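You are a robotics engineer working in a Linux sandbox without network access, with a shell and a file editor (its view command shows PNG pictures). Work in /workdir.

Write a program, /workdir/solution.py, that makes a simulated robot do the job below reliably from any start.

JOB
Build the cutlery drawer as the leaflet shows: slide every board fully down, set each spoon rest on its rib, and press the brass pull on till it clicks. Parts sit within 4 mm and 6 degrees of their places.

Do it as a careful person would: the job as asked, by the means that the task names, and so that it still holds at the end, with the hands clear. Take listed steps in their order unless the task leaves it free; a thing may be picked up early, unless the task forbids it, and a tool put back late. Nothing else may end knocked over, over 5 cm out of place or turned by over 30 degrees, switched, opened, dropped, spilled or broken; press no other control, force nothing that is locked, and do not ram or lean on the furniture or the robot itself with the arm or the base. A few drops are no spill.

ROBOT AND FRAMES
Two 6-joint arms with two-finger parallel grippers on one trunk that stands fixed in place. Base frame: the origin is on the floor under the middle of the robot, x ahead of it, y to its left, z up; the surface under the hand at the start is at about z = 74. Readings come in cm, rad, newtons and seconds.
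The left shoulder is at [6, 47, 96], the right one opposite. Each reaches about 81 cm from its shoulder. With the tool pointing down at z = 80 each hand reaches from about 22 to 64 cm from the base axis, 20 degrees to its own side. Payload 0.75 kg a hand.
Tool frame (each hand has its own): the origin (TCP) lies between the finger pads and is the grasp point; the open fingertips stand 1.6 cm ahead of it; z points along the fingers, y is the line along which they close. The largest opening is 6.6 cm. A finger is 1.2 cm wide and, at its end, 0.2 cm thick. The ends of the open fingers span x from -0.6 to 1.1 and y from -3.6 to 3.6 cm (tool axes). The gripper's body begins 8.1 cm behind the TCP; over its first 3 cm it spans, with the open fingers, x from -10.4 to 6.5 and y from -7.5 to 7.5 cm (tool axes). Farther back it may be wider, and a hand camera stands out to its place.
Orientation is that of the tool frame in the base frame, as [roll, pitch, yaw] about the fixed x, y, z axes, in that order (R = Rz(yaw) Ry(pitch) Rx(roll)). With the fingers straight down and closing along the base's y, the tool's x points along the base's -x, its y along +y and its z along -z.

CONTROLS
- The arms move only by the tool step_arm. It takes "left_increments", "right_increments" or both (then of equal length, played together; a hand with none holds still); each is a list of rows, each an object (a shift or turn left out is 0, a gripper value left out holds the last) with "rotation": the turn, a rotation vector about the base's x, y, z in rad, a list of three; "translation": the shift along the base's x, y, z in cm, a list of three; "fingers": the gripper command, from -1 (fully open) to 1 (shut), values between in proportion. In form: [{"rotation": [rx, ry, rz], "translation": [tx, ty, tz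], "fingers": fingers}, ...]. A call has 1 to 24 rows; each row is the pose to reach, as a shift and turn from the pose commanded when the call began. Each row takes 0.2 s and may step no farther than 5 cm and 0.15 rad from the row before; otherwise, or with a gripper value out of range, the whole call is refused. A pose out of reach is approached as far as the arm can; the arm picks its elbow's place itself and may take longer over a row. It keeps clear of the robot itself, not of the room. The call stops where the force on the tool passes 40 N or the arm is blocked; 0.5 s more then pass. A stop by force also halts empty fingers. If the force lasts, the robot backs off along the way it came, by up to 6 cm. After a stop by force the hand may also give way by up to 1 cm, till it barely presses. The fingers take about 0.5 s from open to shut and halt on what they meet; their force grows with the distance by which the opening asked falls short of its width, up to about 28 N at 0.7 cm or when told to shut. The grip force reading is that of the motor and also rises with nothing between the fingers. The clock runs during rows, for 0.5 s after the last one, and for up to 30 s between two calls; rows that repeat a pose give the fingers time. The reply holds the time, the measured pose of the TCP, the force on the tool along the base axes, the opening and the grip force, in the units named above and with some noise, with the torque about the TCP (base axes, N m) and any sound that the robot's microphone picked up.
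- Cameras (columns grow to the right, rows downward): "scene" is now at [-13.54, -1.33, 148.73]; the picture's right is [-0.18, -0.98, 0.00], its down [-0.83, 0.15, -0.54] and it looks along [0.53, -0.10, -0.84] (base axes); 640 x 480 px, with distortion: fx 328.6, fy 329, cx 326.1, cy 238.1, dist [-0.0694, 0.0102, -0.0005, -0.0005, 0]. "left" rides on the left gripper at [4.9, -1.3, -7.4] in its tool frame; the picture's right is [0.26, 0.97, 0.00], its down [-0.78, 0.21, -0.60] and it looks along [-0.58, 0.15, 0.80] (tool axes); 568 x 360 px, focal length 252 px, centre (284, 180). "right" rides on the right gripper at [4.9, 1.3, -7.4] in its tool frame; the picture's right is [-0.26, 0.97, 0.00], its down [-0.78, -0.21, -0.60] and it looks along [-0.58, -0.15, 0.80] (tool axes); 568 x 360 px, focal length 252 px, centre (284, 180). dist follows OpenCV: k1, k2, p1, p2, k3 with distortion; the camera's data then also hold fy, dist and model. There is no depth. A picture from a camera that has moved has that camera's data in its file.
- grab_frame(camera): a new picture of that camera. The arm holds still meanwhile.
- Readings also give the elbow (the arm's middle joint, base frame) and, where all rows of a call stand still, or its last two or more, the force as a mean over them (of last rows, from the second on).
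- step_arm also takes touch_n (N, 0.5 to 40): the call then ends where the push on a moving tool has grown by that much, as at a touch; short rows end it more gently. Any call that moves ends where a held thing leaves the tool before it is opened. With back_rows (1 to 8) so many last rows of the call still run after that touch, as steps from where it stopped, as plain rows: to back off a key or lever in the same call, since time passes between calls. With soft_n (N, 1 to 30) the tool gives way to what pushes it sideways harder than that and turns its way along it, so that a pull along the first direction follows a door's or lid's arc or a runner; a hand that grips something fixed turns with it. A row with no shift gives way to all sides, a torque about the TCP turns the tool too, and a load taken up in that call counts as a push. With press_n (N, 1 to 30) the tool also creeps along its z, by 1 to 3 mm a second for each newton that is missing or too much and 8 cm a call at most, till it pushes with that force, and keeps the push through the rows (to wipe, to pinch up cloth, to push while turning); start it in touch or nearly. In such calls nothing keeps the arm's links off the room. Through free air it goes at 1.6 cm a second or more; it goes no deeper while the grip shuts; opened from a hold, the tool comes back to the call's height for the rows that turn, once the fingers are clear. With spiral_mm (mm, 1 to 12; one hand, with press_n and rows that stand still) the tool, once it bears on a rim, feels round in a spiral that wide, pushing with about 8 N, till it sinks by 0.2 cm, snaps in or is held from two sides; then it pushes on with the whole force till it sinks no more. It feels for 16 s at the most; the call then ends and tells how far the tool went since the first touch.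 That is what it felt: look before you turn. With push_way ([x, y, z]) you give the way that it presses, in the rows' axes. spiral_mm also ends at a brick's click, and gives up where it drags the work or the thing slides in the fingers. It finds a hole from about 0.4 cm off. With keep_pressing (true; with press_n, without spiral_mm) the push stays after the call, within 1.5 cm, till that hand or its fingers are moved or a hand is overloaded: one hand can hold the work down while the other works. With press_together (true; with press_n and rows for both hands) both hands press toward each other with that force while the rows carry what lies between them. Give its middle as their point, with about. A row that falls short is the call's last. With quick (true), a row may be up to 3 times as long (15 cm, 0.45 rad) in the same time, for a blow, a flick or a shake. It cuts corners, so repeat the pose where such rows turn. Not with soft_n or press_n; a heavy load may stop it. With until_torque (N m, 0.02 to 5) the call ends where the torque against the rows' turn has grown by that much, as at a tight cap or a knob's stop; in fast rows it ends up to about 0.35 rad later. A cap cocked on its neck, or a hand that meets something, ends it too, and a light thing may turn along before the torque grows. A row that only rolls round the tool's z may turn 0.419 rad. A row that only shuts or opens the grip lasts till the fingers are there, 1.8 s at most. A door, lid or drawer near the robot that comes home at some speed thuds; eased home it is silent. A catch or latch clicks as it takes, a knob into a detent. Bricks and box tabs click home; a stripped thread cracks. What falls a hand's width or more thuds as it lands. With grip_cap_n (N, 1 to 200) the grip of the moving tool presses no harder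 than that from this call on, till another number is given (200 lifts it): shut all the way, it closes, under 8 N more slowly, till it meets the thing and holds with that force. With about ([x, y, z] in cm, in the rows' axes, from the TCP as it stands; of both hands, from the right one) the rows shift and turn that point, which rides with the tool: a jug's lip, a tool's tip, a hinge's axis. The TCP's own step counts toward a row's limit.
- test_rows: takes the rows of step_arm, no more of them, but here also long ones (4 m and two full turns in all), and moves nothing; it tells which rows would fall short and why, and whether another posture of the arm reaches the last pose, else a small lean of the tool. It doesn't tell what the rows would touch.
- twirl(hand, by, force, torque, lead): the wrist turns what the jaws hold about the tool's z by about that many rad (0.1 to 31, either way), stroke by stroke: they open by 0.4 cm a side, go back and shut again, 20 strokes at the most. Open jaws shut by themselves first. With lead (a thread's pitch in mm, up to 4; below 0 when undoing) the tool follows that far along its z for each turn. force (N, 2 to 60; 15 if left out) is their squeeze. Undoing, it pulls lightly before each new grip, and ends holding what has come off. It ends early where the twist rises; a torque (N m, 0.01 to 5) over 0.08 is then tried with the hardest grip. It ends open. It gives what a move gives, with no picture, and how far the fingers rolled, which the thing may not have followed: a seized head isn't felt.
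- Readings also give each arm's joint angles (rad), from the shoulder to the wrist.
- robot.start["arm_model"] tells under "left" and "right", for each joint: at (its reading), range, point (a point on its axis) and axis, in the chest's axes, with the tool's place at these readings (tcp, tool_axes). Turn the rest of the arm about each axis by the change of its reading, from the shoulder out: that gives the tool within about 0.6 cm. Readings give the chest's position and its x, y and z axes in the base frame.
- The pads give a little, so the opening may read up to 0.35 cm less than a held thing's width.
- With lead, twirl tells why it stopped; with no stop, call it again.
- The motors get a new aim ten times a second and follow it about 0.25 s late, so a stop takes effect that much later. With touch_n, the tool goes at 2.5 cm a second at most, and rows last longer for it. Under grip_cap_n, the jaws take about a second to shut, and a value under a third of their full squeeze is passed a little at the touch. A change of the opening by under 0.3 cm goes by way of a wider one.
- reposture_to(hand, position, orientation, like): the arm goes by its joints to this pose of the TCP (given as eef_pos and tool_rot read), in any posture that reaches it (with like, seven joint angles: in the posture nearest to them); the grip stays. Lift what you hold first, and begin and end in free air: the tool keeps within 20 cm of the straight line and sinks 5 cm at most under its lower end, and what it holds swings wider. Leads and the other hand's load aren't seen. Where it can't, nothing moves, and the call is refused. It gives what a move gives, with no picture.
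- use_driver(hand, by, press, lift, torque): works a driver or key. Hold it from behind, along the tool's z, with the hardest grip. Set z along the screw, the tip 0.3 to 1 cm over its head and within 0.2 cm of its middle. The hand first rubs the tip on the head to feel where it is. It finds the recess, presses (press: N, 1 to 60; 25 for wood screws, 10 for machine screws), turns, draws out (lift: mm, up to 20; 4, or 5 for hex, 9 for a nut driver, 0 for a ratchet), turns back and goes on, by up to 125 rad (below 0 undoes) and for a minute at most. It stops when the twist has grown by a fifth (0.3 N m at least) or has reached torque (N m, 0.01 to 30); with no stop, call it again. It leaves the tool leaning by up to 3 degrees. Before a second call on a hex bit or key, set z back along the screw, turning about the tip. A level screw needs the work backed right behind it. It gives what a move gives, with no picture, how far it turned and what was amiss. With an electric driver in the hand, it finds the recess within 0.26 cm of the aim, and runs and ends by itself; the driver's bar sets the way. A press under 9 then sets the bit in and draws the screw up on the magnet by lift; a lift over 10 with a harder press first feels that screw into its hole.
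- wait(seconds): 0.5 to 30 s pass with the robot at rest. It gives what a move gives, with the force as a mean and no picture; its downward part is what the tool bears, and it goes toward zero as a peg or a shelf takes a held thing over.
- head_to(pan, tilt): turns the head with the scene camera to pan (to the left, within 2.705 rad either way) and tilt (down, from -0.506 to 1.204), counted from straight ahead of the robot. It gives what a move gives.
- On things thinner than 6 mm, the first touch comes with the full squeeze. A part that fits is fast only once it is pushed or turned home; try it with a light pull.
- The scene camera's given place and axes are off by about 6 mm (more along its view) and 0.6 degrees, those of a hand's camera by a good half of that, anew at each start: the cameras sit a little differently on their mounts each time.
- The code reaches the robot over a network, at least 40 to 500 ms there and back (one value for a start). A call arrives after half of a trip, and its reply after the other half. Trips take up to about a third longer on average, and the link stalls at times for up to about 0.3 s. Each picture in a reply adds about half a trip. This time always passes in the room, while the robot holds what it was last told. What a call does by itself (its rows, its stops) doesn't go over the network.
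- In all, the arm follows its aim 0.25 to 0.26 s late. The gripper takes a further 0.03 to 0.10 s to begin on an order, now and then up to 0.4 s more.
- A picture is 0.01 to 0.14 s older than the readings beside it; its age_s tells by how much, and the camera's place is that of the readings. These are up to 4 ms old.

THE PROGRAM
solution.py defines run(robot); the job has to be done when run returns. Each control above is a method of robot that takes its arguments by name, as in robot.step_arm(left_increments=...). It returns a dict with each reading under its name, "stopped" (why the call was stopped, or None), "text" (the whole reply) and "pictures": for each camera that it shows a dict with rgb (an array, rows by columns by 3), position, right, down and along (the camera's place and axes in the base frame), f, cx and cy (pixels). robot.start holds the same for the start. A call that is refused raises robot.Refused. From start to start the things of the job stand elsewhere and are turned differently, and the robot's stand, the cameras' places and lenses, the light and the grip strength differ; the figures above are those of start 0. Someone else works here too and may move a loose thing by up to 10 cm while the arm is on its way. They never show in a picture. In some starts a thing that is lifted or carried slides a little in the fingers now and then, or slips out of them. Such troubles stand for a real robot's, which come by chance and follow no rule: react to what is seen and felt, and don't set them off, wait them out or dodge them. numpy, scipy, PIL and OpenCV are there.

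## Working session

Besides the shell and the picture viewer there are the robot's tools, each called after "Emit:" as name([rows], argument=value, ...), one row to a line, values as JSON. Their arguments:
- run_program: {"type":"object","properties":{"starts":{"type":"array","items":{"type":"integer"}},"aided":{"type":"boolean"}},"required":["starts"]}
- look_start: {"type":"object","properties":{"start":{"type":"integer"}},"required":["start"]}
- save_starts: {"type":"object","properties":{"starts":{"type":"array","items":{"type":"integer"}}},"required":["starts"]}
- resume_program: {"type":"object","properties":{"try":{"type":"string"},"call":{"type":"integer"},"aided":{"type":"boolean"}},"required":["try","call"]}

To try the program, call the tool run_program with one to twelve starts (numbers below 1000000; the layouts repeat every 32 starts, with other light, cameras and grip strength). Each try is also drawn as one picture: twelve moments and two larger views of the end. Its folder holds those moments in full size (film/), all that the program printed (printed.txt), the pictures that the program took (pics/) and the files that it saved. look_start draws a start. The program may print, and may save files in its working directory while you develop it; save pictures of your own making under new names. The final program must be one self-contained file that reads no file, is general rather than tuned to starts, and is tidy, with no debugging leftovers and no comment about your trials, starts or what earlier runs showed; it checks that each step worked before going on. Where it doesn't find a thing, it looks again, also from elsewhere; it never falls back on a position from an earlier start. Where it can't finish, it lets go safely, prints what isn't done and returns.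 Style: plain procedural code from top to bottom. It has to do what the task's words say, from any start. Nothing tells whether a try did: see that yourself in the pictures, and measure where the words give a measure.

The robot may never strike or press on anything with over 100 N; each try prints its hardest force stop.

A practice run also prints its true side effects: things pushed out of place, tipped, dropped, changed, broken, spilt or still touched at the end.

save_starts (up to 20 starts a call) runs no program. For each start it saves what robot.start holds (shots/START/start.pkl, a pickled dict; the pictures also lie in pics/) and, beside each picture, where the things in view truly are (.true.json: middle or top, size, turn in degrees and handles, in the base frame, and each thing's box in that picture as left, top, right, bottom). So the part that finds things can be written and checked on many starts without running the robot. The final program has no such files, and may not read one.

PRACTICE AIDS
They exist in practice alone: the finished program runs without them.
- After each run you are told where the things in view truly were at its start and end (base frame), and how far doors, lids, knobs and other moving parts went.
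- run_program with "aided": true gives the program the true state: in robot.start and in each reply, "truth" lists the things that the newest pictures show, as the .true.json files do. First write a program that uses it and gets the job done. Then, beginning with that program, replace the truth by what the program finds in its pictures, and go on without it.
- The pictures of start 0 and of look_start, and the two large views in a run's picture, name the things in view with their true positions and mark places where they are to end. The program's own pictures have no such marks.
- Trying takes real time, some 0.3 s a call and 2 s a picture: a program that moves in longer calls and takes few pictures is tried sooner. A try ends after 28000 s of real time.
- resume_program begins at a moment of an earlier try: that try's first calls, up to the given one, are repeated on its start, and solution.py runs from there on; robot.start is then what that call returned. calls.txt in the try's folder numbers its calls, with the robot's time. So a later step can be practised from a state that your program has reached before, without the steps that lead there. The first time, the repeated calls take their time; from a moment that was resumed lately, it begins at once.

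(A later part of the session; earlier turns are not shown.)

```bash
cd /workdir && ls && wc -l src/*.py && cat mk.sh && cat exp.py && cat src/dev.py
```

```text
__pycache__
an.py
cal.json
cal.pkl
cal.py
calf.py
core.py
d39.pkl
e1.py
ed.py
ex.py
exp.py
fk.py
geo.py
kin.py
lk.py
mk.sh
mont.py
o1.txt
o2.txt
pics
plot.py
runs
sh.sh
shots
sim.py
solution.py
src
src_ctx4
src_ctx5
start0
t1.py
t10.py
t11.py
t12.py
t13.py
t14.py
t2.py
t3.py
t4.py
t5.py
t6.py
t7.py
t8.py
t9.py
tf.py
tf2.py
tf3.py
tf4.py
tf5.py
v
vis.py
   175 src/a_geometry.py
   159 src/b_shapes.py
   148 src/c_estimate.py
   274 src/d_vision.py
   104 src/dev.py
    95 src/e_track.py
   165 src/e_yfind.py
   244 src/f_motion.py
   292 src/g_plan.py
   167 src/h_skills.py
   293 src/i_seat.py
   163 src/j_survey.py
   100 src/y_run.py
  2379 total
#!/bin/sh
cd /workdir; cat src/[a-y]_*.py > core.py
if [ "$1" = final ]; then cp core.py solution.py; else cat core.py src/dev.py ${1:-exp.py} > solution.py; fi
def report():
    s=start_number()
    P(' '.join(t.kind[:2]+' '+layout_err(t,s) for t in W.things if t.kind in ('shell','front','pull','spoon rest')))
    P('missing',[t.kind for t in W.missing],'edge',W.table_edge,'offs',[(W.arm[h].T*1000).round(0) for h in HANDS])
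_survey,_fit_part,_sits,_begin,_slide,_run=survey,fit_part,sits,begin,slide_shell,run
def begin(robot):
    _begin(robot); W.calls=0; W.robot=counted(robot); W.t0=time.time()
def survey():
    ok=_survey(); report(); save('s'); return ok
def fit_part(way):
    P('WAY',way.part.kind,way.hand,way.seat,way.grip[:3,2:].T.ravel(),f'{way.value:.1f}','real',int(time.time()-W.t0)); W.way=way
    ok=_fit_part(way); save(str(sum(t.seat is not None for t in W.things))+('' if ok else f'f{W.setbacks}')); return ok
def sits(way):
    ok=_sits(way); P('SITS',ok,mm(misfit(way)),f'{way.part.share or 0:.2f}',true_in_shell(way.part) if hasattr(W,'truth') else ''); return ok
def slide_shell(path):
    ok=_slide(path); P('SHELL',place(W.shell)[:2,3].round(0),round(np.degrees(yaw_of(place(W.shell)))),'goal',path[-1][:2,3].round(0),round(np.degrees(yaw_of(path[-1])))); return ok
def run(robot):
    try: _run(robot)
    except Exception: P('CRASH',traceback.format_exc()); save('crash')
    P('END',[(k,s) for k,s,_ in open_jobs()])


# ================================================================== DEV
import pickle, time, json, os, sys, traceback
np.set_printoptions(precision=2,suppress=True,linewidth=170)
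def overlay(view,wanted=None,scale=2,gap=3):
    view.T=place(W.camera[view.name]); im=cv2.resize(np.clip(view.image[:,:,::-1],0,255).astype(np.uint8),None,fx=scale,fy=scale,interpolation=cv2.INTER_CUBIC)
    S=edge_samples(view,bodies(),wanted or (W.things+([W.hand[view.name]] if view.name in HANDS else [])),gap)
    if len(S.uv):
        ok=attraction(*edge_profiles(view,S,3),1.3)[0][:,6]>0.25
        for (u,v),o in zip(S.uv,ok): cv2.circle(im,(int(round(((u+.5)*scale-.5)*16)),int(round(((v+.5)*scale-.5)*16))),9,(0,255,0) if o else (0,0,255),-1,cv2.LINE_AA,4)
    return im
NAMES={'drawer shell':'shell','grooved end board':'end board','long divider':'long divider','cross divider':'cross divider','spoon rest':'spoon rest','drawer front':'front','edge pull':'pull','drawer leaflet':'leaflet'}
def truth_pose(t):
    k=NAMES[t['name']]; yaw=np.radians(t['yaw']); sh=SHAPES[k]; c=t['centre']
    if k in('end board','cross divider','spoon rest','front','pull'): yaw+=np.pi/2
    if k=='leaflet': return pose(rot_z(yaw)@LEAFLET_LEAN[:3,:3],c)@shift(z=-14.85)
    return pose(rot_z(yaw),c)@shift(*-sh.middle)
def layout_truth(s):
    th={}
    for c in ['scene','left','right']:
        for t in json.load(open(f'/workdir/shots/{s%32}/pics/000_{c}.true.json'))['things']: th[(t['name'],tuple(t['centre']))]=t
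    return [t for t in th.values() if t['name'] in NAMES]
def add_thing(kind,parent,T,sigma):
    t=new_thing(kind); put(t,parent,T,sigma,upright=True); W.things.append(t); return t
def things_from_truth(s):
    T=layout_truth(s); x=[t for t in T if t['name']=='long divider'][0]['centre'][0]
    for t in T: add_thing(NAMES[t['name']],None,truth_pose(t),spread((.3,.3,.03),(.3,.3,1.5)))
    for k,p in (('left rack',(x,28.5)),('right rack',(x+3,-34.2)),('stand',(x-14,-32.2))): add_thing(k,None,flat(*p,0),spread((.3,.3,.03),(.1,.1,1)))
    W.shell=[t for t in W.things if t.kind=='shell'][0]; W.table_edge=x-20
def now(): return W.reply['time_s']
def P(*a): print(f'[{now():.0f}]',*a,file=open('log.txt','a') if getattr(W,'robot',None) and hasattr(W,'calls') else sys.stdout)
def mm(x): return '['+' '.join(f'{v:.1f}' for v in np.r_[x[:3]*10,np.degrees(x[3:])])+']'
def dump():
    d={k:v for k,v in vars(W).items() if k not in('robot','reply')}; d['reply']={k:v for k,v in W.reply.items() if k not in('pictures',)}; return d
def save(tag):
    pickle.dump(dump(),open(f'ck_{tag}.pkl','wb')); P('CHECKPOINT',tag,'call',W.calls)
def load(f,robot=None):
    vars(W).clear(); vars(W).update(pickle.load(open(f,'rb'))); W.robot=robot and counted(robot)
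    for t in W.things: t.shape=SHAPES[t.kind]
def counted(robot):
    def wrap_(name):
        def f(**k):
            r=getattr(robot,name)(**k); W.calls+=1
            if 'truth' in r and r['truth']: W.truth=r['truth']['things'] if isinstance(r['truth'],dict) else r['truth']
            if name=='grab_frame': W.rgb=r['pictures'][k['camera']]['rgb']
            if name=='step_arm' and (r['stopped'] or 'out of reach' in r['text']): P('STOP',r['stopped'],[l for l in r['text'].split('\n') if 'reach' in l])
            if 'heard' in r['text']: P('SOUND',[l for l in r['text'].split('\n') if 'heard' in l],r.get('heard'))
            return r
        return f
    return SimpleNamespace(start=robot.start,Refused=robot.Refused,**{n:wrap_(n) for n in('step_arm','grab_frame','head_to','wait','test_rows','reposture_to')})
SHORT={'shell':'S','end board':'E','long divider':'L','cross divider':'C','spoon rest':'r','front':'F','pull':'P'}
_match=match
def match(view,wanted):
    if hasattr(W,'calls'):
        d=dump(); d['things_wanted']=wanted; d['camera_name']=view.name
        for t in W.things: t.shape=None
        pickle.dump(d,open(f'look{W.calls:04d}.pkl','wb'))
        for t in W.things: t.shape=SHAPES[t.kind]
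    lost=_match(view,wanted)
    if hasattr(W,'calls'):
        P(f'  look#{W.calls}',view.name,' '.join(f'{SHORT.get(t.kind,t.kind)}{t.share*100:.0f}' for t in wanted if t.share is not None),f's{getattr(view,"surprise",0):.1f} m{view.mean*100:.0f}','' if lost else 'REJECT')
    return lost
def relook(f):
    load(f); return make_view(W.camera_name,W.rgb),W.things_wanted
def true_of(thing):
    c=carry(place(thing),thing.shape.middle); L=[t for t in getattr(W,'truth',[]) if NAMES.get(t['name'])==thing.kind]
    return min(L,key=lambda t:np.linalg.norm(c-t['centre'])) if L else None
def true_err(thing):
    t=true_of(thing)
    return 'no truth' if t is None else f"err {(carry(place(thing),thing.shape.middle)-t['centre'])*10} yaw {np.degrees(wrap(yaw_of(place(thing))-yaw_of(truth_pose(t)))):.1f} tilt {t['tilt']}"
def traced(name):
    f=globals()[name]
    def g(*a,**k):
        t=time.process_time(); r=f(*a,**k); P(name,*[x if isinstance(x,str) else getattr(x,'kind','') for x in a],'->',r if isinstance(r,(bool,np.bool_,int,np.integer,str)) or r is None else type(r).__name__,f'cpu {time.process_time()-t:.1f}'); return r
    globals()[name]=g
def start_number(): return int(os.getcwd().split('start')[-1].split('_')[0])
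def dev_begin(robot):
    begin(robot); W.calls=0; W.robot=counted(robot)
def state(tag,way):
    part=way.part; h=part.shape.high[0]; e=(carry(inv(seat_pose(way))@place(part),[(-h,0,0),(h,0,0)])-[(-h,0,0),(h,0,0)])*10
    o=offset(inv(way.grip),place_in(part,W.hand[way.hand]))
    P(tag,f'x {misfit(way)[0]*10:.1f} y {e[0,1]:.1f} {e[1,1]:.1f} z {e[0,2]:.1f} {e[1,2]:.1f} roll {np.degrees(misfit(way)[3]):.1f} inhand {np.degrees(o[4]):.1f} sh {part.share or 0:.2f}',W.reply[way.hand+'_force'])
_gauge=gauge
def gauge(way,*a,**k):
    _gauge(way,*a,**k); state(' '+sys._getframe(1).f_code.co_name+'<'+sys._getframe(2).f_code.co_name[:9],way)
def true_in_shell(thing):
    t,s=true_of(thing),true_of(W.shell)
    return 'no truth' if t is None or s is None else f"true in shell {carry(inv(truth_pose(s)),t['centre'])} tilt {t['tilt']} est {carry(place_in(thing,W.shell),thing.shape.middle)}"
for n in ('pick','slide_shell','better_shell_path','bring','enter','put_in','leave','set_down','inspect','hunt','find_again','calibrate_arm','press','way_aside','poke','make_room','make_sure','get_rid_of'): traced(n)
def layout_err(thing,s):
    L=[truth_pose(t) for t in layout_truth(s) if NAMES[t['name']]==thing.kind]; T=place(thing)
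    if not L: return '-'
    U=min(L,key=lambda U:np.linalg.norm((U-T)[:2,3])); a=np.degrees(wrap(yaw_of(T)-yaw_of(U)))
    if thing.kind=='spoon rest': a=(a+90)%180-90
    return '%.0f,%.0f,%.0f,%.0f°'%(*(T-U)[:3,3]*10,a)
_find=find
def find(thing,view,*a,**k):
    if hasattr(W,'calls') and view.name!='scene': pickle.dump((dump(),view.name,thing,a,k),open(f'find{W.calls:04d}.pkl','wb'))
    r=_find(thing,view,*a,**k); P('  find',view.name,thing.kind,f'{thing.share:.2f}/{thing.lead:.2f}',r,place(thing)[:2,3].round(0),layout_err(thing,getattr(W,'layout',None) or start_number()) if r else ''); return r
_fit_afresh=fit_afresh
def fit_afresh(view,wanted,e):
    if hasattr(W,'calls') and W.calls: pickle.dump((dump(),view.name,wanted),open(f'fresh{W.calls:04d}.pkl','wb'))
    r=_fit_afresh(view,wanted,e); P('  afresh',view.name,r,(W.arm[view.name].T*1000).round(0),W.q[view.name][3].round(1)); return r
```

```bash
cd /workdir && cat src/a_geometry.py src/b_shapes.py src/c_estimate.py
```

```text
"""Builds the cutlery drawer with two soft arms.

One Kalman filter holds the errors of the arms and cameras and the pose of every part; it is fed by
fitting the parts' edges in the pictures. The shell is slid to where a hand reaches it well. One hand
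brings a part over its place while the other watches, and the last millimetre is found by feel.
Lengths are in cm, angles in rad unless a name or a comment says degrees.
"""
import itertools
from types import SimpleNamespace

import cv2
import numpy as np
from scipy import ndimage, sparse
from scipy.sparse.csgraph import dijkstra
from scipy.spatial.distance import cdist

W = SimpleNamespace()          # all that is known about the robot and the things
HANDS = ('left', 'right')
OTHER = {'left': 'right', 'right': 'left'}
TABLE_Z = 74.0
UP, QUARTER = np.array([0.0, 0.0, 1.0]), np.pi / 2


# ------------------------------------------------------------------ rigid motions

def rot(vector):
    return cv2.Rodrigues(np.array(vector, float))[0]


def rotvec(R):
    skew = np.array([R[2, 1] - R[1, 2], R[0, 2] - R[2, 0], R[1, 0] - R[0, 1]]) / 2
    sine, cosine = np.linalg.norm(skew), (np.trace(R) - 1) / 2
    if cosine < -0.99:
        return cv2.Rodrigues(np.array(R, float))[0].ravel()
    return skew * np.arctan2(sine, cosine) / max(sine, 1e-12)


def rot_x(a):
    return np.array([[1.0, 0, 0], [0, np.cos(a), -np.sin(a)], [0, np.sin(a), np.cos(a)]])


def rot_y(a):
    return np.array([[np.cos(a), 0, np.sin(a)], [0, 1.0, 0], [-np.sin(a), 0, np.cos(a)]])


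def rot_z(a):
    return np.array([[np.cos(a), -np.sin(a), 0], [np.sin(a), np.cos(a), 0], [0, 0, 1.0]])


def pose(R=np.eye(3), p=(0, 0, 0)):
    T = np.eye(4)
    T[:3, :3], T[:3, 3] = R, p
    return T


def shift(x=0.0, y=0.0, z=0.0):
    return pose(p=(x, y, z))


def flat(x, y, yaw, z=TABLE_Z):
    return pose(rot_z(yaw), (x, y, z))


def inv(T):
    return pose(T[:3, :3].T, -T[:3, :3].T @ T[:3, 3])


def carry(T, points):
    return np.asarray(points, float) @ T[:3, :3].T + T[:3, 3]


def nudge(step):
    return pose(rot(step[3:]), step[:3])


def offset(A, B):
    """Shift and turn that lead from pose A to pose B, in the axes of A."""
    D = inv(A) @ B
    return np.r_[D[:3, 3], rotvec(D[:3, :3])]


def between(A, B, share):
    return A @ nudge(offset(A, B) * share)


def yaw_of(T):
    return np.arctan2(T[1, 0], T[0, 0])


def wrap(angle):
    return (angle + np.pi) % (2 * np.pi) - np.pi


def adjoint(T):
    """Turns a small shift and turn in the axes of T into a twist about the base's origin."""
    R, A = T[:3, :3], np.zeros((6, 6))
    A[:3, :3] = A[3:, 3:] = R
    A[:3, 3:] = np.cross(T[:3, 3], R.T).T
    return A


def spread(cm, degrees):
    return np.r_[np.broadcast_to(cm, 3), np.radians(np.broadcast_to(degrees, 3))]


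# ------------------------------------------------------------------ the arms

MIRROR = {'left': -1, 'right': 1}
UPPER_ARM, ELBOW_KINK, FOREARM, WRIST_TO_TCP = np.hypot(30, 6), np.arctan2(6, 30), 30.0, 20.0
LONGEST = 59.9                 # shoulder to wrist, short of a straight elbow
JOINT_LOW = np.array([-2.9, -1.7, 0.1, -2.95, 0.25, -2.95])
JOINT_HIGH = np.array([2.9, 1.17, 2.95, 2.95, 2.12, 2.95])
DEAD_BAND = np.array([5, 12, 9, 1.5, 1, 5]) / 1000                 # what friction holds back
SAG = np.array([0, -21, -10, 0, 0, 0]) / 1000                       # how far the commands lie off, for the weight
STIFFNESS = np.array([40, 150, 130, 25, 100, 15]) * 100            # N cm for a rad
PARKED = np.array([-0.1, -0.3, 1.7, 0, 1.5, 0])


def shoulder(hand):
    return np.array([6.0, -47.0 * MIRROR[hand], 96.0])


def links(hand, q):
    """Tool pose, elbow, wrist, and the axis of each joint."""
    s = MIRROR[hand]
    turret = rot_z(s * q[0])
    elbow = shoulder(hand) + turret @ rot_y(q[1] + ELBOW_KINK)[:, 2] * UPPER_ARM
    forearm = turret @ rot_y(q[1] + q[2])
    wrist = elbow + forearm[:, 2] * FOREARM
    rolled = forearm @ rot_z(s * q[3])
    R = rolled @ rot_y(q[4]) @ rot_z(s * q[5])
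    axes = np.array([s * UP, turret[:, 1], turret[:, 1], s * forearm[:, 2], rolled[:, 1], s * R[:, 2]])
    return pose(R, wrist + R[:, 2] * WRIST_TO_TCP), elbow, wrist, axes


def tool_at(hand, q):
    return links(hand, q)[0]


def joint_twists(hand, q, about=(0, 0, 0)):
    """Motion of the tool at the point given, for a small turn of each joint."""
    _, elbow, wrist, axes = links(hand, q)
    pivots = np.array([shoulder(hand)] * 2 + [elbow] + [wrist] * 3) - about
    return np.vstack([np.cross(pivots, axes).T, axes.T])


def joints_for(hand, T):
    """Joint angles for one or many tool poses, and about by how many cm each is within the arm's reach."""
    s = MIRROR[hand]
    wrist = T[..., :3, 3] - T[..., :3, 2] * WRIST_TO_TCP - shoulder(hand)
    far, out = np.linalg.norm(wrist, axis=-1), np.hypot(wrist[..., 0], wrist[..., 1])
    waist = np.arctan2(wrist[..., 1], wrist[..., 0])
    bend = np.arccos(np.clip((far ** 2 - UPPER_ARM ** 2 - FOREARM ** 2) / (2 * UPPER_ARM * FOREARM), -1, 1))
    lean = np.arctan2(out, wrist[..., 2]) - np.arctan2(FOREARM * np.sin(bend), UPPER_ARM + FOREARM * np.cos(bend))
    cw, sw, cp, sp = [f(angle)[..., None] for angle in (waist, lean + bend) for f in (np.cos, np.sin)]
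    outward, sideways = cw * T[..., 0, :3] + sw * T[..., 1, :3], cw * T[..., 1, :3] - sw * T[..., 0, :3]
    across, ahead = cp * outward - sp * T[..., 2, :3], sp * outward + cp * T[..., 2, :3]
    q = np.stack([s * waist, lean - ELBOW_KINK, bend + ELBOW_KINK, s * np.arctan2(sideways[..., 2], across[..., 2]),
                  np.arccos(np.clip(ahead[..., 2], -1, 1)), s * np.arctan2(ahead[..., 1], -ahead[..., 0])], -1)
    spare = 20 * np.minimum(q - JOINT_LOW, JOINT_HIGH - q).min(-1)
    return q, np.minimum(np.minimum(LONGEST - far, out - 12), spare)


def joints_near(hand, T, q):
    """Joint angles close to q that bring the tool to T, or as near as they can."""
    weight = np.array([1, 1, 1, 20, 20, 20.0])
    for _ in range(4):
        now = tool_at(hand, q)
        J = joint_twists(hand, q, now[:3, 3]) * weight[:, None]
        miss = np.r_[T[:3, 3] - now[:3, 3], rotvec(T[:3, :3] @ now[:3, :3].T)] * weight
        q = q + np.linalg.solve(J.T @ J + 0.5 * np.eye(6), J.T @ miss)
        q[2] = max(q[2], ELBOW_KINK + 0.12)
    return q


# ------------------------------------------------------------------ shapes
# Each part has its origin under its middle, x along its length and z up.

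WOOD, RIB, STEEL, GREEN, WALNUT, BRASS, PAPER, ROBOT, TABLE = range(9)
ALBEDO = np.array([1.0, 0.55, 0.6, 0.5, 0.3, 0.8, 1.4, 0.12, 0.68])


def block(lower, upper):
    """Planes round the convex block between two quadrangles."""
    lower, upper = np.array(lower, float), np.array(upper, float)
    middle = (lower + upper).mean(0) / 2
    faces = [lower, upper] + [np.array([lower[k - 1], lower[k], upper[k], upper[k - 1]]) for k in range(4)]
    planes = []
    for face in faces:
        normal = np.cross(face[2] - face[0], face[3] - face[1])
        normal *= np.sign(normal @ (face.mean(0) - middle)) / np.linalg.norm(normal)
        planes.append(np.r_[normal, normal @ face.mean(0)])
    return planes


def rectangle(x0, x1, y0, y1, z):
    return [(x0, y0, z), (x1, y0, z), (x1, y1, z), (x0, y1, z)]


def cuboid(x0, x1, y0, y1, z0, z1):
    return block(rectangle(x0, x1, y0, y1, z0), rectangle(x0, x1, y0, y1, z1))


def both(boxes, axis):
    """The boxes and their mirror images."""
    mirrored = [(*b[:2 * axis], -b[2 * axis + 1], -b[2 * axis], *b[2 * axis + 2:]) for b in boxes]
    return list(boxes) + mirrored


def corner_edges(full, grid):
    """All outer and inner edges of the filled cells of a grid."""
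    edges, full = [], np.pad(full, 1).astype(int)
    for a in range(3):
        b, c = (a + 1) % 3, (a + 2) % 3
        f = full.transpose(a, b, c)
        code = f[:, :-1, :-1] + 2 * f[:, 1:, :-1] + 4 * f[:, :-1, 1:] + 8 * f[:, 1:, 1:]
        code[~np.isin(code, (1, 2, 4, 8, 7, 11, 13, 14))] = 0
        for j, k in np.argwhere(code.any(0)):
            turns = np.flatnonzero(np.diff(code[:, j, k]))
            for first, last in zip(turns, turns[1:]):
                if code[first + 1, j, k]:
                    edge = np.zeros((2, 3))
                    edge[:, a], edge[:, b], edge[:, c] = grid[a][[first, last]], grid[b][j], grid[c][k]
                    edges.append(edge)
    return edges


def make_shape(pieces, materials, edges, boxes, grooves=()):
    boxes = np.array([b[:6] for b in boxes], float).reshape(-1, 3, 2)
    low, high = boxes[:, :, 0].min(0), boxes[:, :, 1].max(0)
    outline = []
    for box in boxes:
        ticks = [np.linspace(a, b, int((b - a) / 1.1) + 2) for a, b in box]
        points = np.stack(np.meshgrid(*ticks), -1).reshape(-1, 3)
        outline.append(points[((points == box[:, 0]) | (points == box[:, 1])).sum(1) >= 2])
    return SimpleNamespace(pieces=np.array(pieces, np.float32), materials=np.array(materials), boxes=boxes,
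                           edges=np.array(edges, float).reshape(-1, 2, 3), low=low, high=high,
                           grooves=np.array(grooves, float).reshape(-1, 3, 2), outline=np.vstack(outline),
                           middle=(low + high) / 2, radius=np.linalg.norm(high - low) / 2)


def solid(boxes, grooves=(), notches=()):
    """Shape made of boxes (x0, x1, y0, y1, z0, z1, material), with shadowy grooves and open notches cut out."""
    every = list(boxes) + list(grooves) + list(notches)
    grid = [np.unique(np.round([b[2 * a + k] for b in every for k in (0, 1)], 4)) for a in range(3)]
    centres = [(g[1:] + g[:-1]) / 2 for g in grid]
    cells = np.full([len(c) for c in centres], -1)
    for b in every:
        inside = [(centres[a] > b[2 * a]) & (centres[a] < b[2 * a + 1]) for a in range(3)]
        cells[np.ix_(*inside)] = b[6] if len(b) > 6 else -1
    edges, pieces, materials = corner_edges(cells >= 0, grid), [], []
    while (cells >= 0).any():
        low = np.argwhere(cells >= 0)[0]
        high, material = low + 1, cells[tuple(low)]
        for a in (2, 1, 0):
            while high[a] < cells.shape[a]:
                layer = [slice(*ends) for ends in zip(low, high)]
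                layer[a] = high[a]
                if (cells[tuple(layer)] != material).any():
                    break
                high[a] += 1
        cells[tuple(slice(*ends) for ends in zip(low, high))] = -1
        pieces.append(cuboid(*[grid[a][end[a]] for a in range(3) for end in (low, high)]))
        materials.append(material)
    return make_shape(pieces, materials, edges, boxes, grooves)


def spoon_rest():
    top = [(-2.3, 2.42), (-1.82, 2.6), (-1.2, 2.1), (-0.45, 1.82), (0.45, 1.82), (1.2, 2.1), (1.82, 2.6), (2.3, 2.42)]
    pieces = [cuboid(*b) for b in both([(-2.3, 2.3, 0.37, 1.2, 0, 0.65)], 1)]
    edges = [[(x, -1.2, z), (x, 1.2, z)] for x, z in top if abs(x) > 1.5]
    for (xa, za), (xb, zb) in zip(top, top[1:]):
        roof = [(xa, -1.2, za), (xb, -1.2, zb), (xb, 1.2, zb), (xa, 1.2, za)]
        pieces.append(block(rectangle(xa, xb, -1.2, 1.2, 0.65), roof))
        edges += [roof[:2], roof[2:]]
    for s in (-1, 1):
        edges.append([(-2.3, 1.2 * s, 0), (2.3, 1.2 * s, 0)])
        for x in (-2.3, 2.3):
            face = [(x, 1.2 * s, 2.42), (x, 1.2 * s, 0), (x, 0.37 * s, 0), (x, 0.37 * s, 0.65)]
            edges += list(zip(face, face[1:]))
    return make_shape(pieces, [WALNUT] * len(pieces), edges, [(-2.3, 2.3, -1.2, 1.2, 0, 2.6)])


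def gripper(hand, opening):
    """The hand as it hides things from a camera, with the finger edges that its own camera sees."""
    pieces, edges = [], []
    for s in (-1, 1):
        tip, root = [rectangle(x0, x1, s * (opening / 2 + inner), s * (opening / 2 + outer), z)
                     for x0, x1, inner, outer, z in FINGER]
        pieces.append(block(root, tip))
        pieces.append(cuboid(-2.7, 3.0, s * (opening / 2 + 0.6), s * (opening / 2 + 2.6), -8.2, -4.2))
        tip, root = np.array(tip), np.array(root)
        edges += [[tip[k], tip[k] + 0.55 * (root[k] - tip[k])] for k in (0, 2)] + [tip[:2]]
    pieces += [cuboid(-2.6, 2.8, -7.5, 7.5, -10.9, -8.1), cuboid(-3.2, 3.2, -3.2, 3.2, -23, -10.9),
               cuboid(-11, -3, -2.4, 2.4, -15, -10.3)]
    y = 1.5 * MIRROR[hand]
    pieces.append(cuboid(4.7, 7.0, y - 1.1, y + 1.1, -9.2, -6.8))
    return make_shape(pieces, [ROBOT] * len(pieces), edges, [(-11, 7, -7.5, 7.5, -23, 1.6)])


FINGER = ((-0.31, 0.69, 0.0, 0.18, 1.62), (-2.74, 2.13, 0.67, 3.19, -5.4))       # tip and root: x, x, inner y, outer y, z
FLOOR_Z = 0.9
END_X, CROSS_X, LONG_X, RIB_X = (-15.94, 15.34), (3.93, 9.45), -0.29, -9.35
LONG_Y, RIB_Y = (-5.46, 0.0, 5.46), (-8.25, -2.74, 2.74, 8.25)
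SHAPES = {
    'shell': solid([(-17.4, 16.8, -10.68, 10.68, 0, FLOOR_Z, WOOD)]
                   + both([(-17.4, 16.8, 10.68, 11.9, 0, 7, WOOD), (16.8, 17.28, 11.16, 11.44, 2.3, 5.3, STEEL),
                           (17.28, 17.4, 10.63, 11.93, 2.3, 5.3, STEEL)], 1)
                   + [(RIB_X - 0.3, RIB_X + 0.3, y - 1.6, y + 1.6, FLOOR_Z, 1.5, RIB) for y in RIB_Y],
                   both([(x - w, x + w, 10.68, 11.19, FLOOR_Z, 7)
                         for x, w in zip(END_X + CROSS_X, (0.49, 0.49, 0.34, 0.34))], 1)),
    'end board': solid([(-11, 11, -0.455, 0.455, 0, 6.1, WOOD)],
                       [(x - 0.34, x + 0.34, -0.455, -0.05, 0, 6.1) for x in LONG_Y]),
    'long divider': solid([(-15.45, 15.45, -0.31, 0.31, 0, 4.8, WOOD)],
                          [(x - LONG_X - 0.335, x - LONG_X + 0.335, -0.31, 0.31, 2.42, 4.8) for x in CROSS_X]),
    'cross divider': solid([(-11, 11, -0.31, 0.31, 0, 4.8, WOOD)],
                           [(x - 0.335, x + 0.335, -0.31, 0.31, 0, 2.42) for x in LONG_Y]),
    'spoon rest': spoon_rest(),
    'front': solid([(-13.4, 13.4, -0.75, 0.75, 0, 8.4, GREEN)]
                   + both([(9.8, 13.0, 0.75, 0.82, 2.2, 5.17, STEEL), (10.28, 12.22, 0.75, 1.35, 1.9, 5.17, STEEL)], 0),
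                   both([(10.97, 11.53, 0.82, 1.35, 1.9, 5.0)], 0), [(-2.57, 2.57, -0.75, 0.75, 8.1, 8.4)]),
    'pull': solid([(-2.5, 2.5, -3.0, 1.0, 1.38, 1.6, BRASS), (-2.5, 2.5, -3.0, -2.78, 0.85, 1.38, BRASS)]
                  + both([(-2.5, 2.5, 0.77, 1.0, 0, 1.38, BRASS)], 1)),
    'left rack': solid([(-7.7, 7.7, -9.55, 10.45, 0, 0.6, WALNUT)] + both([(6.3, 7.7, -9.55, 10.45, 0.6, 2, WALNUT)], 0)),
    'right rack': solid([(-6.7, 6.7, -6.75, 6.05, 0, 0.6, WALNUT)] + both([(5.3, 6.7, -6.75, 6.05, 0.6, 2, WALNUT)], 0)),
    'stand': solid([(-3.2, 3.2, -2.15, 2.15, 0, 0.4, WALNUT), (-3.0, 3.0, -0.5, 0.85, 0.4, 2.3, WALNUT)]),
    'leaflet': solid([(-21, 21, -0.2, 0.2, 0, 29.7, PAPER)]),
}
RACK_SLOTS = {'left rack': [('end board', 8.0), ('end board', 4.0), ('long divider', 0.0), ('long divider', -3.8),
                            ('long divider', -7.6)],
              'right rack': [('cross divider', 4.2), ('cross divider', 0.4)]}
LEAFLET_LEAN = pose(rot_x(np.radians(-26.5)))


# ------------------------------------------------------------------ the estimate
# A frame has a pose T in its parent (None: the base) and six entries in the filter for that pose's error.

def add_frame(parent, T, sigma, kind=None):
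    size = len(W.cov)
    W.cov = np.pad(W.cov, (0, 6))
    W.cov[size:, size:] = np.diag(np.square(sigma))
    frame = SimpleNamespace(at=slice(size, size + 6), parent=parent, T=T, arm=None, kind=kind, shape=SHAPES.get(kind))
    W.frames.append(frame)
    return frame


def place(frame):
    if frame is None:
        return np.eye(4)
    if frame.arm:
        return tool_at(frame.arm, true_joints(frame.arm))
    return place(frame.parent) @ frame.T


def place_in(frame, reference):
    return inv(place(reference)) @ place(frame)


def true_joints(hand):
    return W.q[hand] + W.arm[hand].T


def twist(frame):
    """How the frame moves with each entry of the filter."""
    if frame is None:
        return np.zeros((6, len(W.cov)))
    motion = twist(frame.parent)
    motion[:, frame.at] += joint_twists(frame.arm, true_joints(frame.arm)) if frame.arm else adjoint(place(frame))
    return motion


def twist_in(frame, reference):
    return np.linalg.solve(adjoint(place(frame)), twist(frame) - twist(reference))


def doubt(frame, reference):
    """Standard deviations of the frame's pose as seen from the reference, in its own axes."""
    J = twist_in(frame, reference)
    return np.sqrt(np.diag(J @ W.cov @ J.T))


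def correct(step):
    for frame in W.frames:
        frame.T = frame.T + step[frame.at] if frame.arm else frame.T @ nudge(step[frame.at])


def snapshot():
    return W.cov.copy(), [(frame, frame.parent, frame.T) for frame in W.frames]


def restore(state):
    W.cov, W.frames = state[0].copy(), [frame for frame, _, _ in state[1]]
    for frame, parent, T in state[1]:
        frame.parent, frame.T = parent, T


def loosen(frame, sigma, about=np.eye(4), upright=False):
    """Allows that the frame has moved by sigma: about a place in it, or (upright) along the base's axes."""
    motion = adjoint(pose(place(frame)[:3, :3].T) if upright else about)
    W.cov[frame.at, frame.at] += motion @ np.diag(np.square(sigma)) @ motion.T


def fade(frame, home, kept, sigma):
    """Keeps only a part of what is known of how the frame strays from its home, which it does by sigma."""
    frame.T = home @ nudge(offset(home, frame.T) * kept)
    W.cov[frame.at] *= kept
    W.cov[:, frame.at] *= kept
    loosen(frame, sigma * np.sqrt(1.002 - kept ** 2))


def put(frame, parent, T, sigma, upright=False):
    """Forgets what was known of the frame's pose."""
    frame.parent, frame.T = parent, T
    W.cov[frame.at], W.cov[:, frame.at] = 0, 0
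    loosen(frame, np.asarray(sigma) + 1e-5, upright=upright)


def attach(frame, parent):
    change = np.eye(len(W.cov))
    change[frame.at] = twist_in(frame, parent)
    W.cov = change @ W.cov @ change.T
    frame.T, frame.parent = place_in(frame, parent), parent
    loosen(frame, np.full(6, 1e-4))


def constrain(frame, reference, T, sigma, upright=False):
    """Takes in that the frame lies at T in the reference, within sigma along its own or (upright) the base's axes."""
    axes = np.kron(np.eye(2), place(frame)[:3, :3] if upright else np.eye(3))
    J = axes @ twist_in(frame, reference)
    gain = np.linalg.solve(J @ W.cov @ J.T + np.diag(np.square(sigma)), J @ W.cov).T
    W.cov = W.cov - gain @ J @ W.cov
    correct(gain @ axes @ offset(place_in(frame, reference), T))


def read(reply):
    """Takes in the readings of a reply. What the joints' offsets don't explain of a hand's pose fades as it moves."""
    W.reply = reply
    W.clicks += any(sound in str(reply.get('heard')) for sound in ('snap', 'click'))
    for hand in HANDS:
        roll, pitch, yaw = reply[hand + '_tool_rot']
        T = pose(rot_z(yaw) @ rot_y(pitch) @ rot_x(roll), reply[hand + '_eef_pos'])
        q = joints_near(hand, T, np.delete(reply[hand + '_joint angles'], 2))
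        moved = np.linalg.norm(q - W.q.get(hand, q))
        fade(W.hand[hand], np.eye(4), np.exp(-moved / 0.5 - min(moved, 0.02)), SLACK)
        W.q[hand], W.opening[hand] = q, max(reply[hand + '_gripper_width'], 0.0)


def camera_pose(picture):
    left, _, right = np.linalg.svd(np.array([picture['right'], picture['down'], picture['along']], float).T)
    return pose(left @ right, picture['position'])


def begin(robot):
    start = robot.start
    vars(W).clear()
    vars(W).update(robot=robot, cov=np.zeros((0, 0)), frames=[], things=[], missing=[], q={}, opening={}, arm={}, hand={},
                   camera={}, lens={}, held={}, width={}, clicks=0, setbacks=0, aim={}, friction={}, friction_cov={},
                   random=np.random.default_rng(0))
    for hand in HANDS:
        W.arm[hand] = add_frame(None, np.zeros(6), JOINT_OFFSETS)
        W.arm[hand].arm = hand
        W.hand[hand] = add_frame(W.arm[hand], np.eye(4), SLACK)
        W.held[hand], W.friction[hand] = None, np.stack([np.zeros(6), DEAD_BAND], 1)
        W.friction_cov[hand] = np.array([np.diag([0.01, 0.35 * band]) ** 2 for band in DEAD_BAND])
    read(start)
    for hand in HANDS:
        W.aim[hand] = tool_at(hand, W.q[hand])
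        mount = inv(W.aim[hand]) @ camera_pose(start['pictures'][hand])
        W.camera[hand] = add_frame(W.hand[hand], mount, spread(0.25, 0.3))
    W.camera['scene'] = add_frame(None, camera_pose(start['pictures']['scene']), SCENE_MOUNT)
    for name, picture in start['pictures'].items():
        K = np.array([[picture['f'], 0, picture['cx'] - 0.5], [0, picture.get('fy', picture['f']), picture['cy'] - 0.5],
                      [0, 0, 1.0]])
        W.lens[name] = SimpleNamespace(K=K, size=picture['rgb'].shape[1::-1], dist=picture.get('dist'))


JOINT_OFFSETS = np.array([24, 22, 28, 50, 45, 45]) / 1000
SLACK, SCENE_MOUNT = spread(0.14, 0.4), spread((0.6, 0.6, 1.0), 0.6)
```

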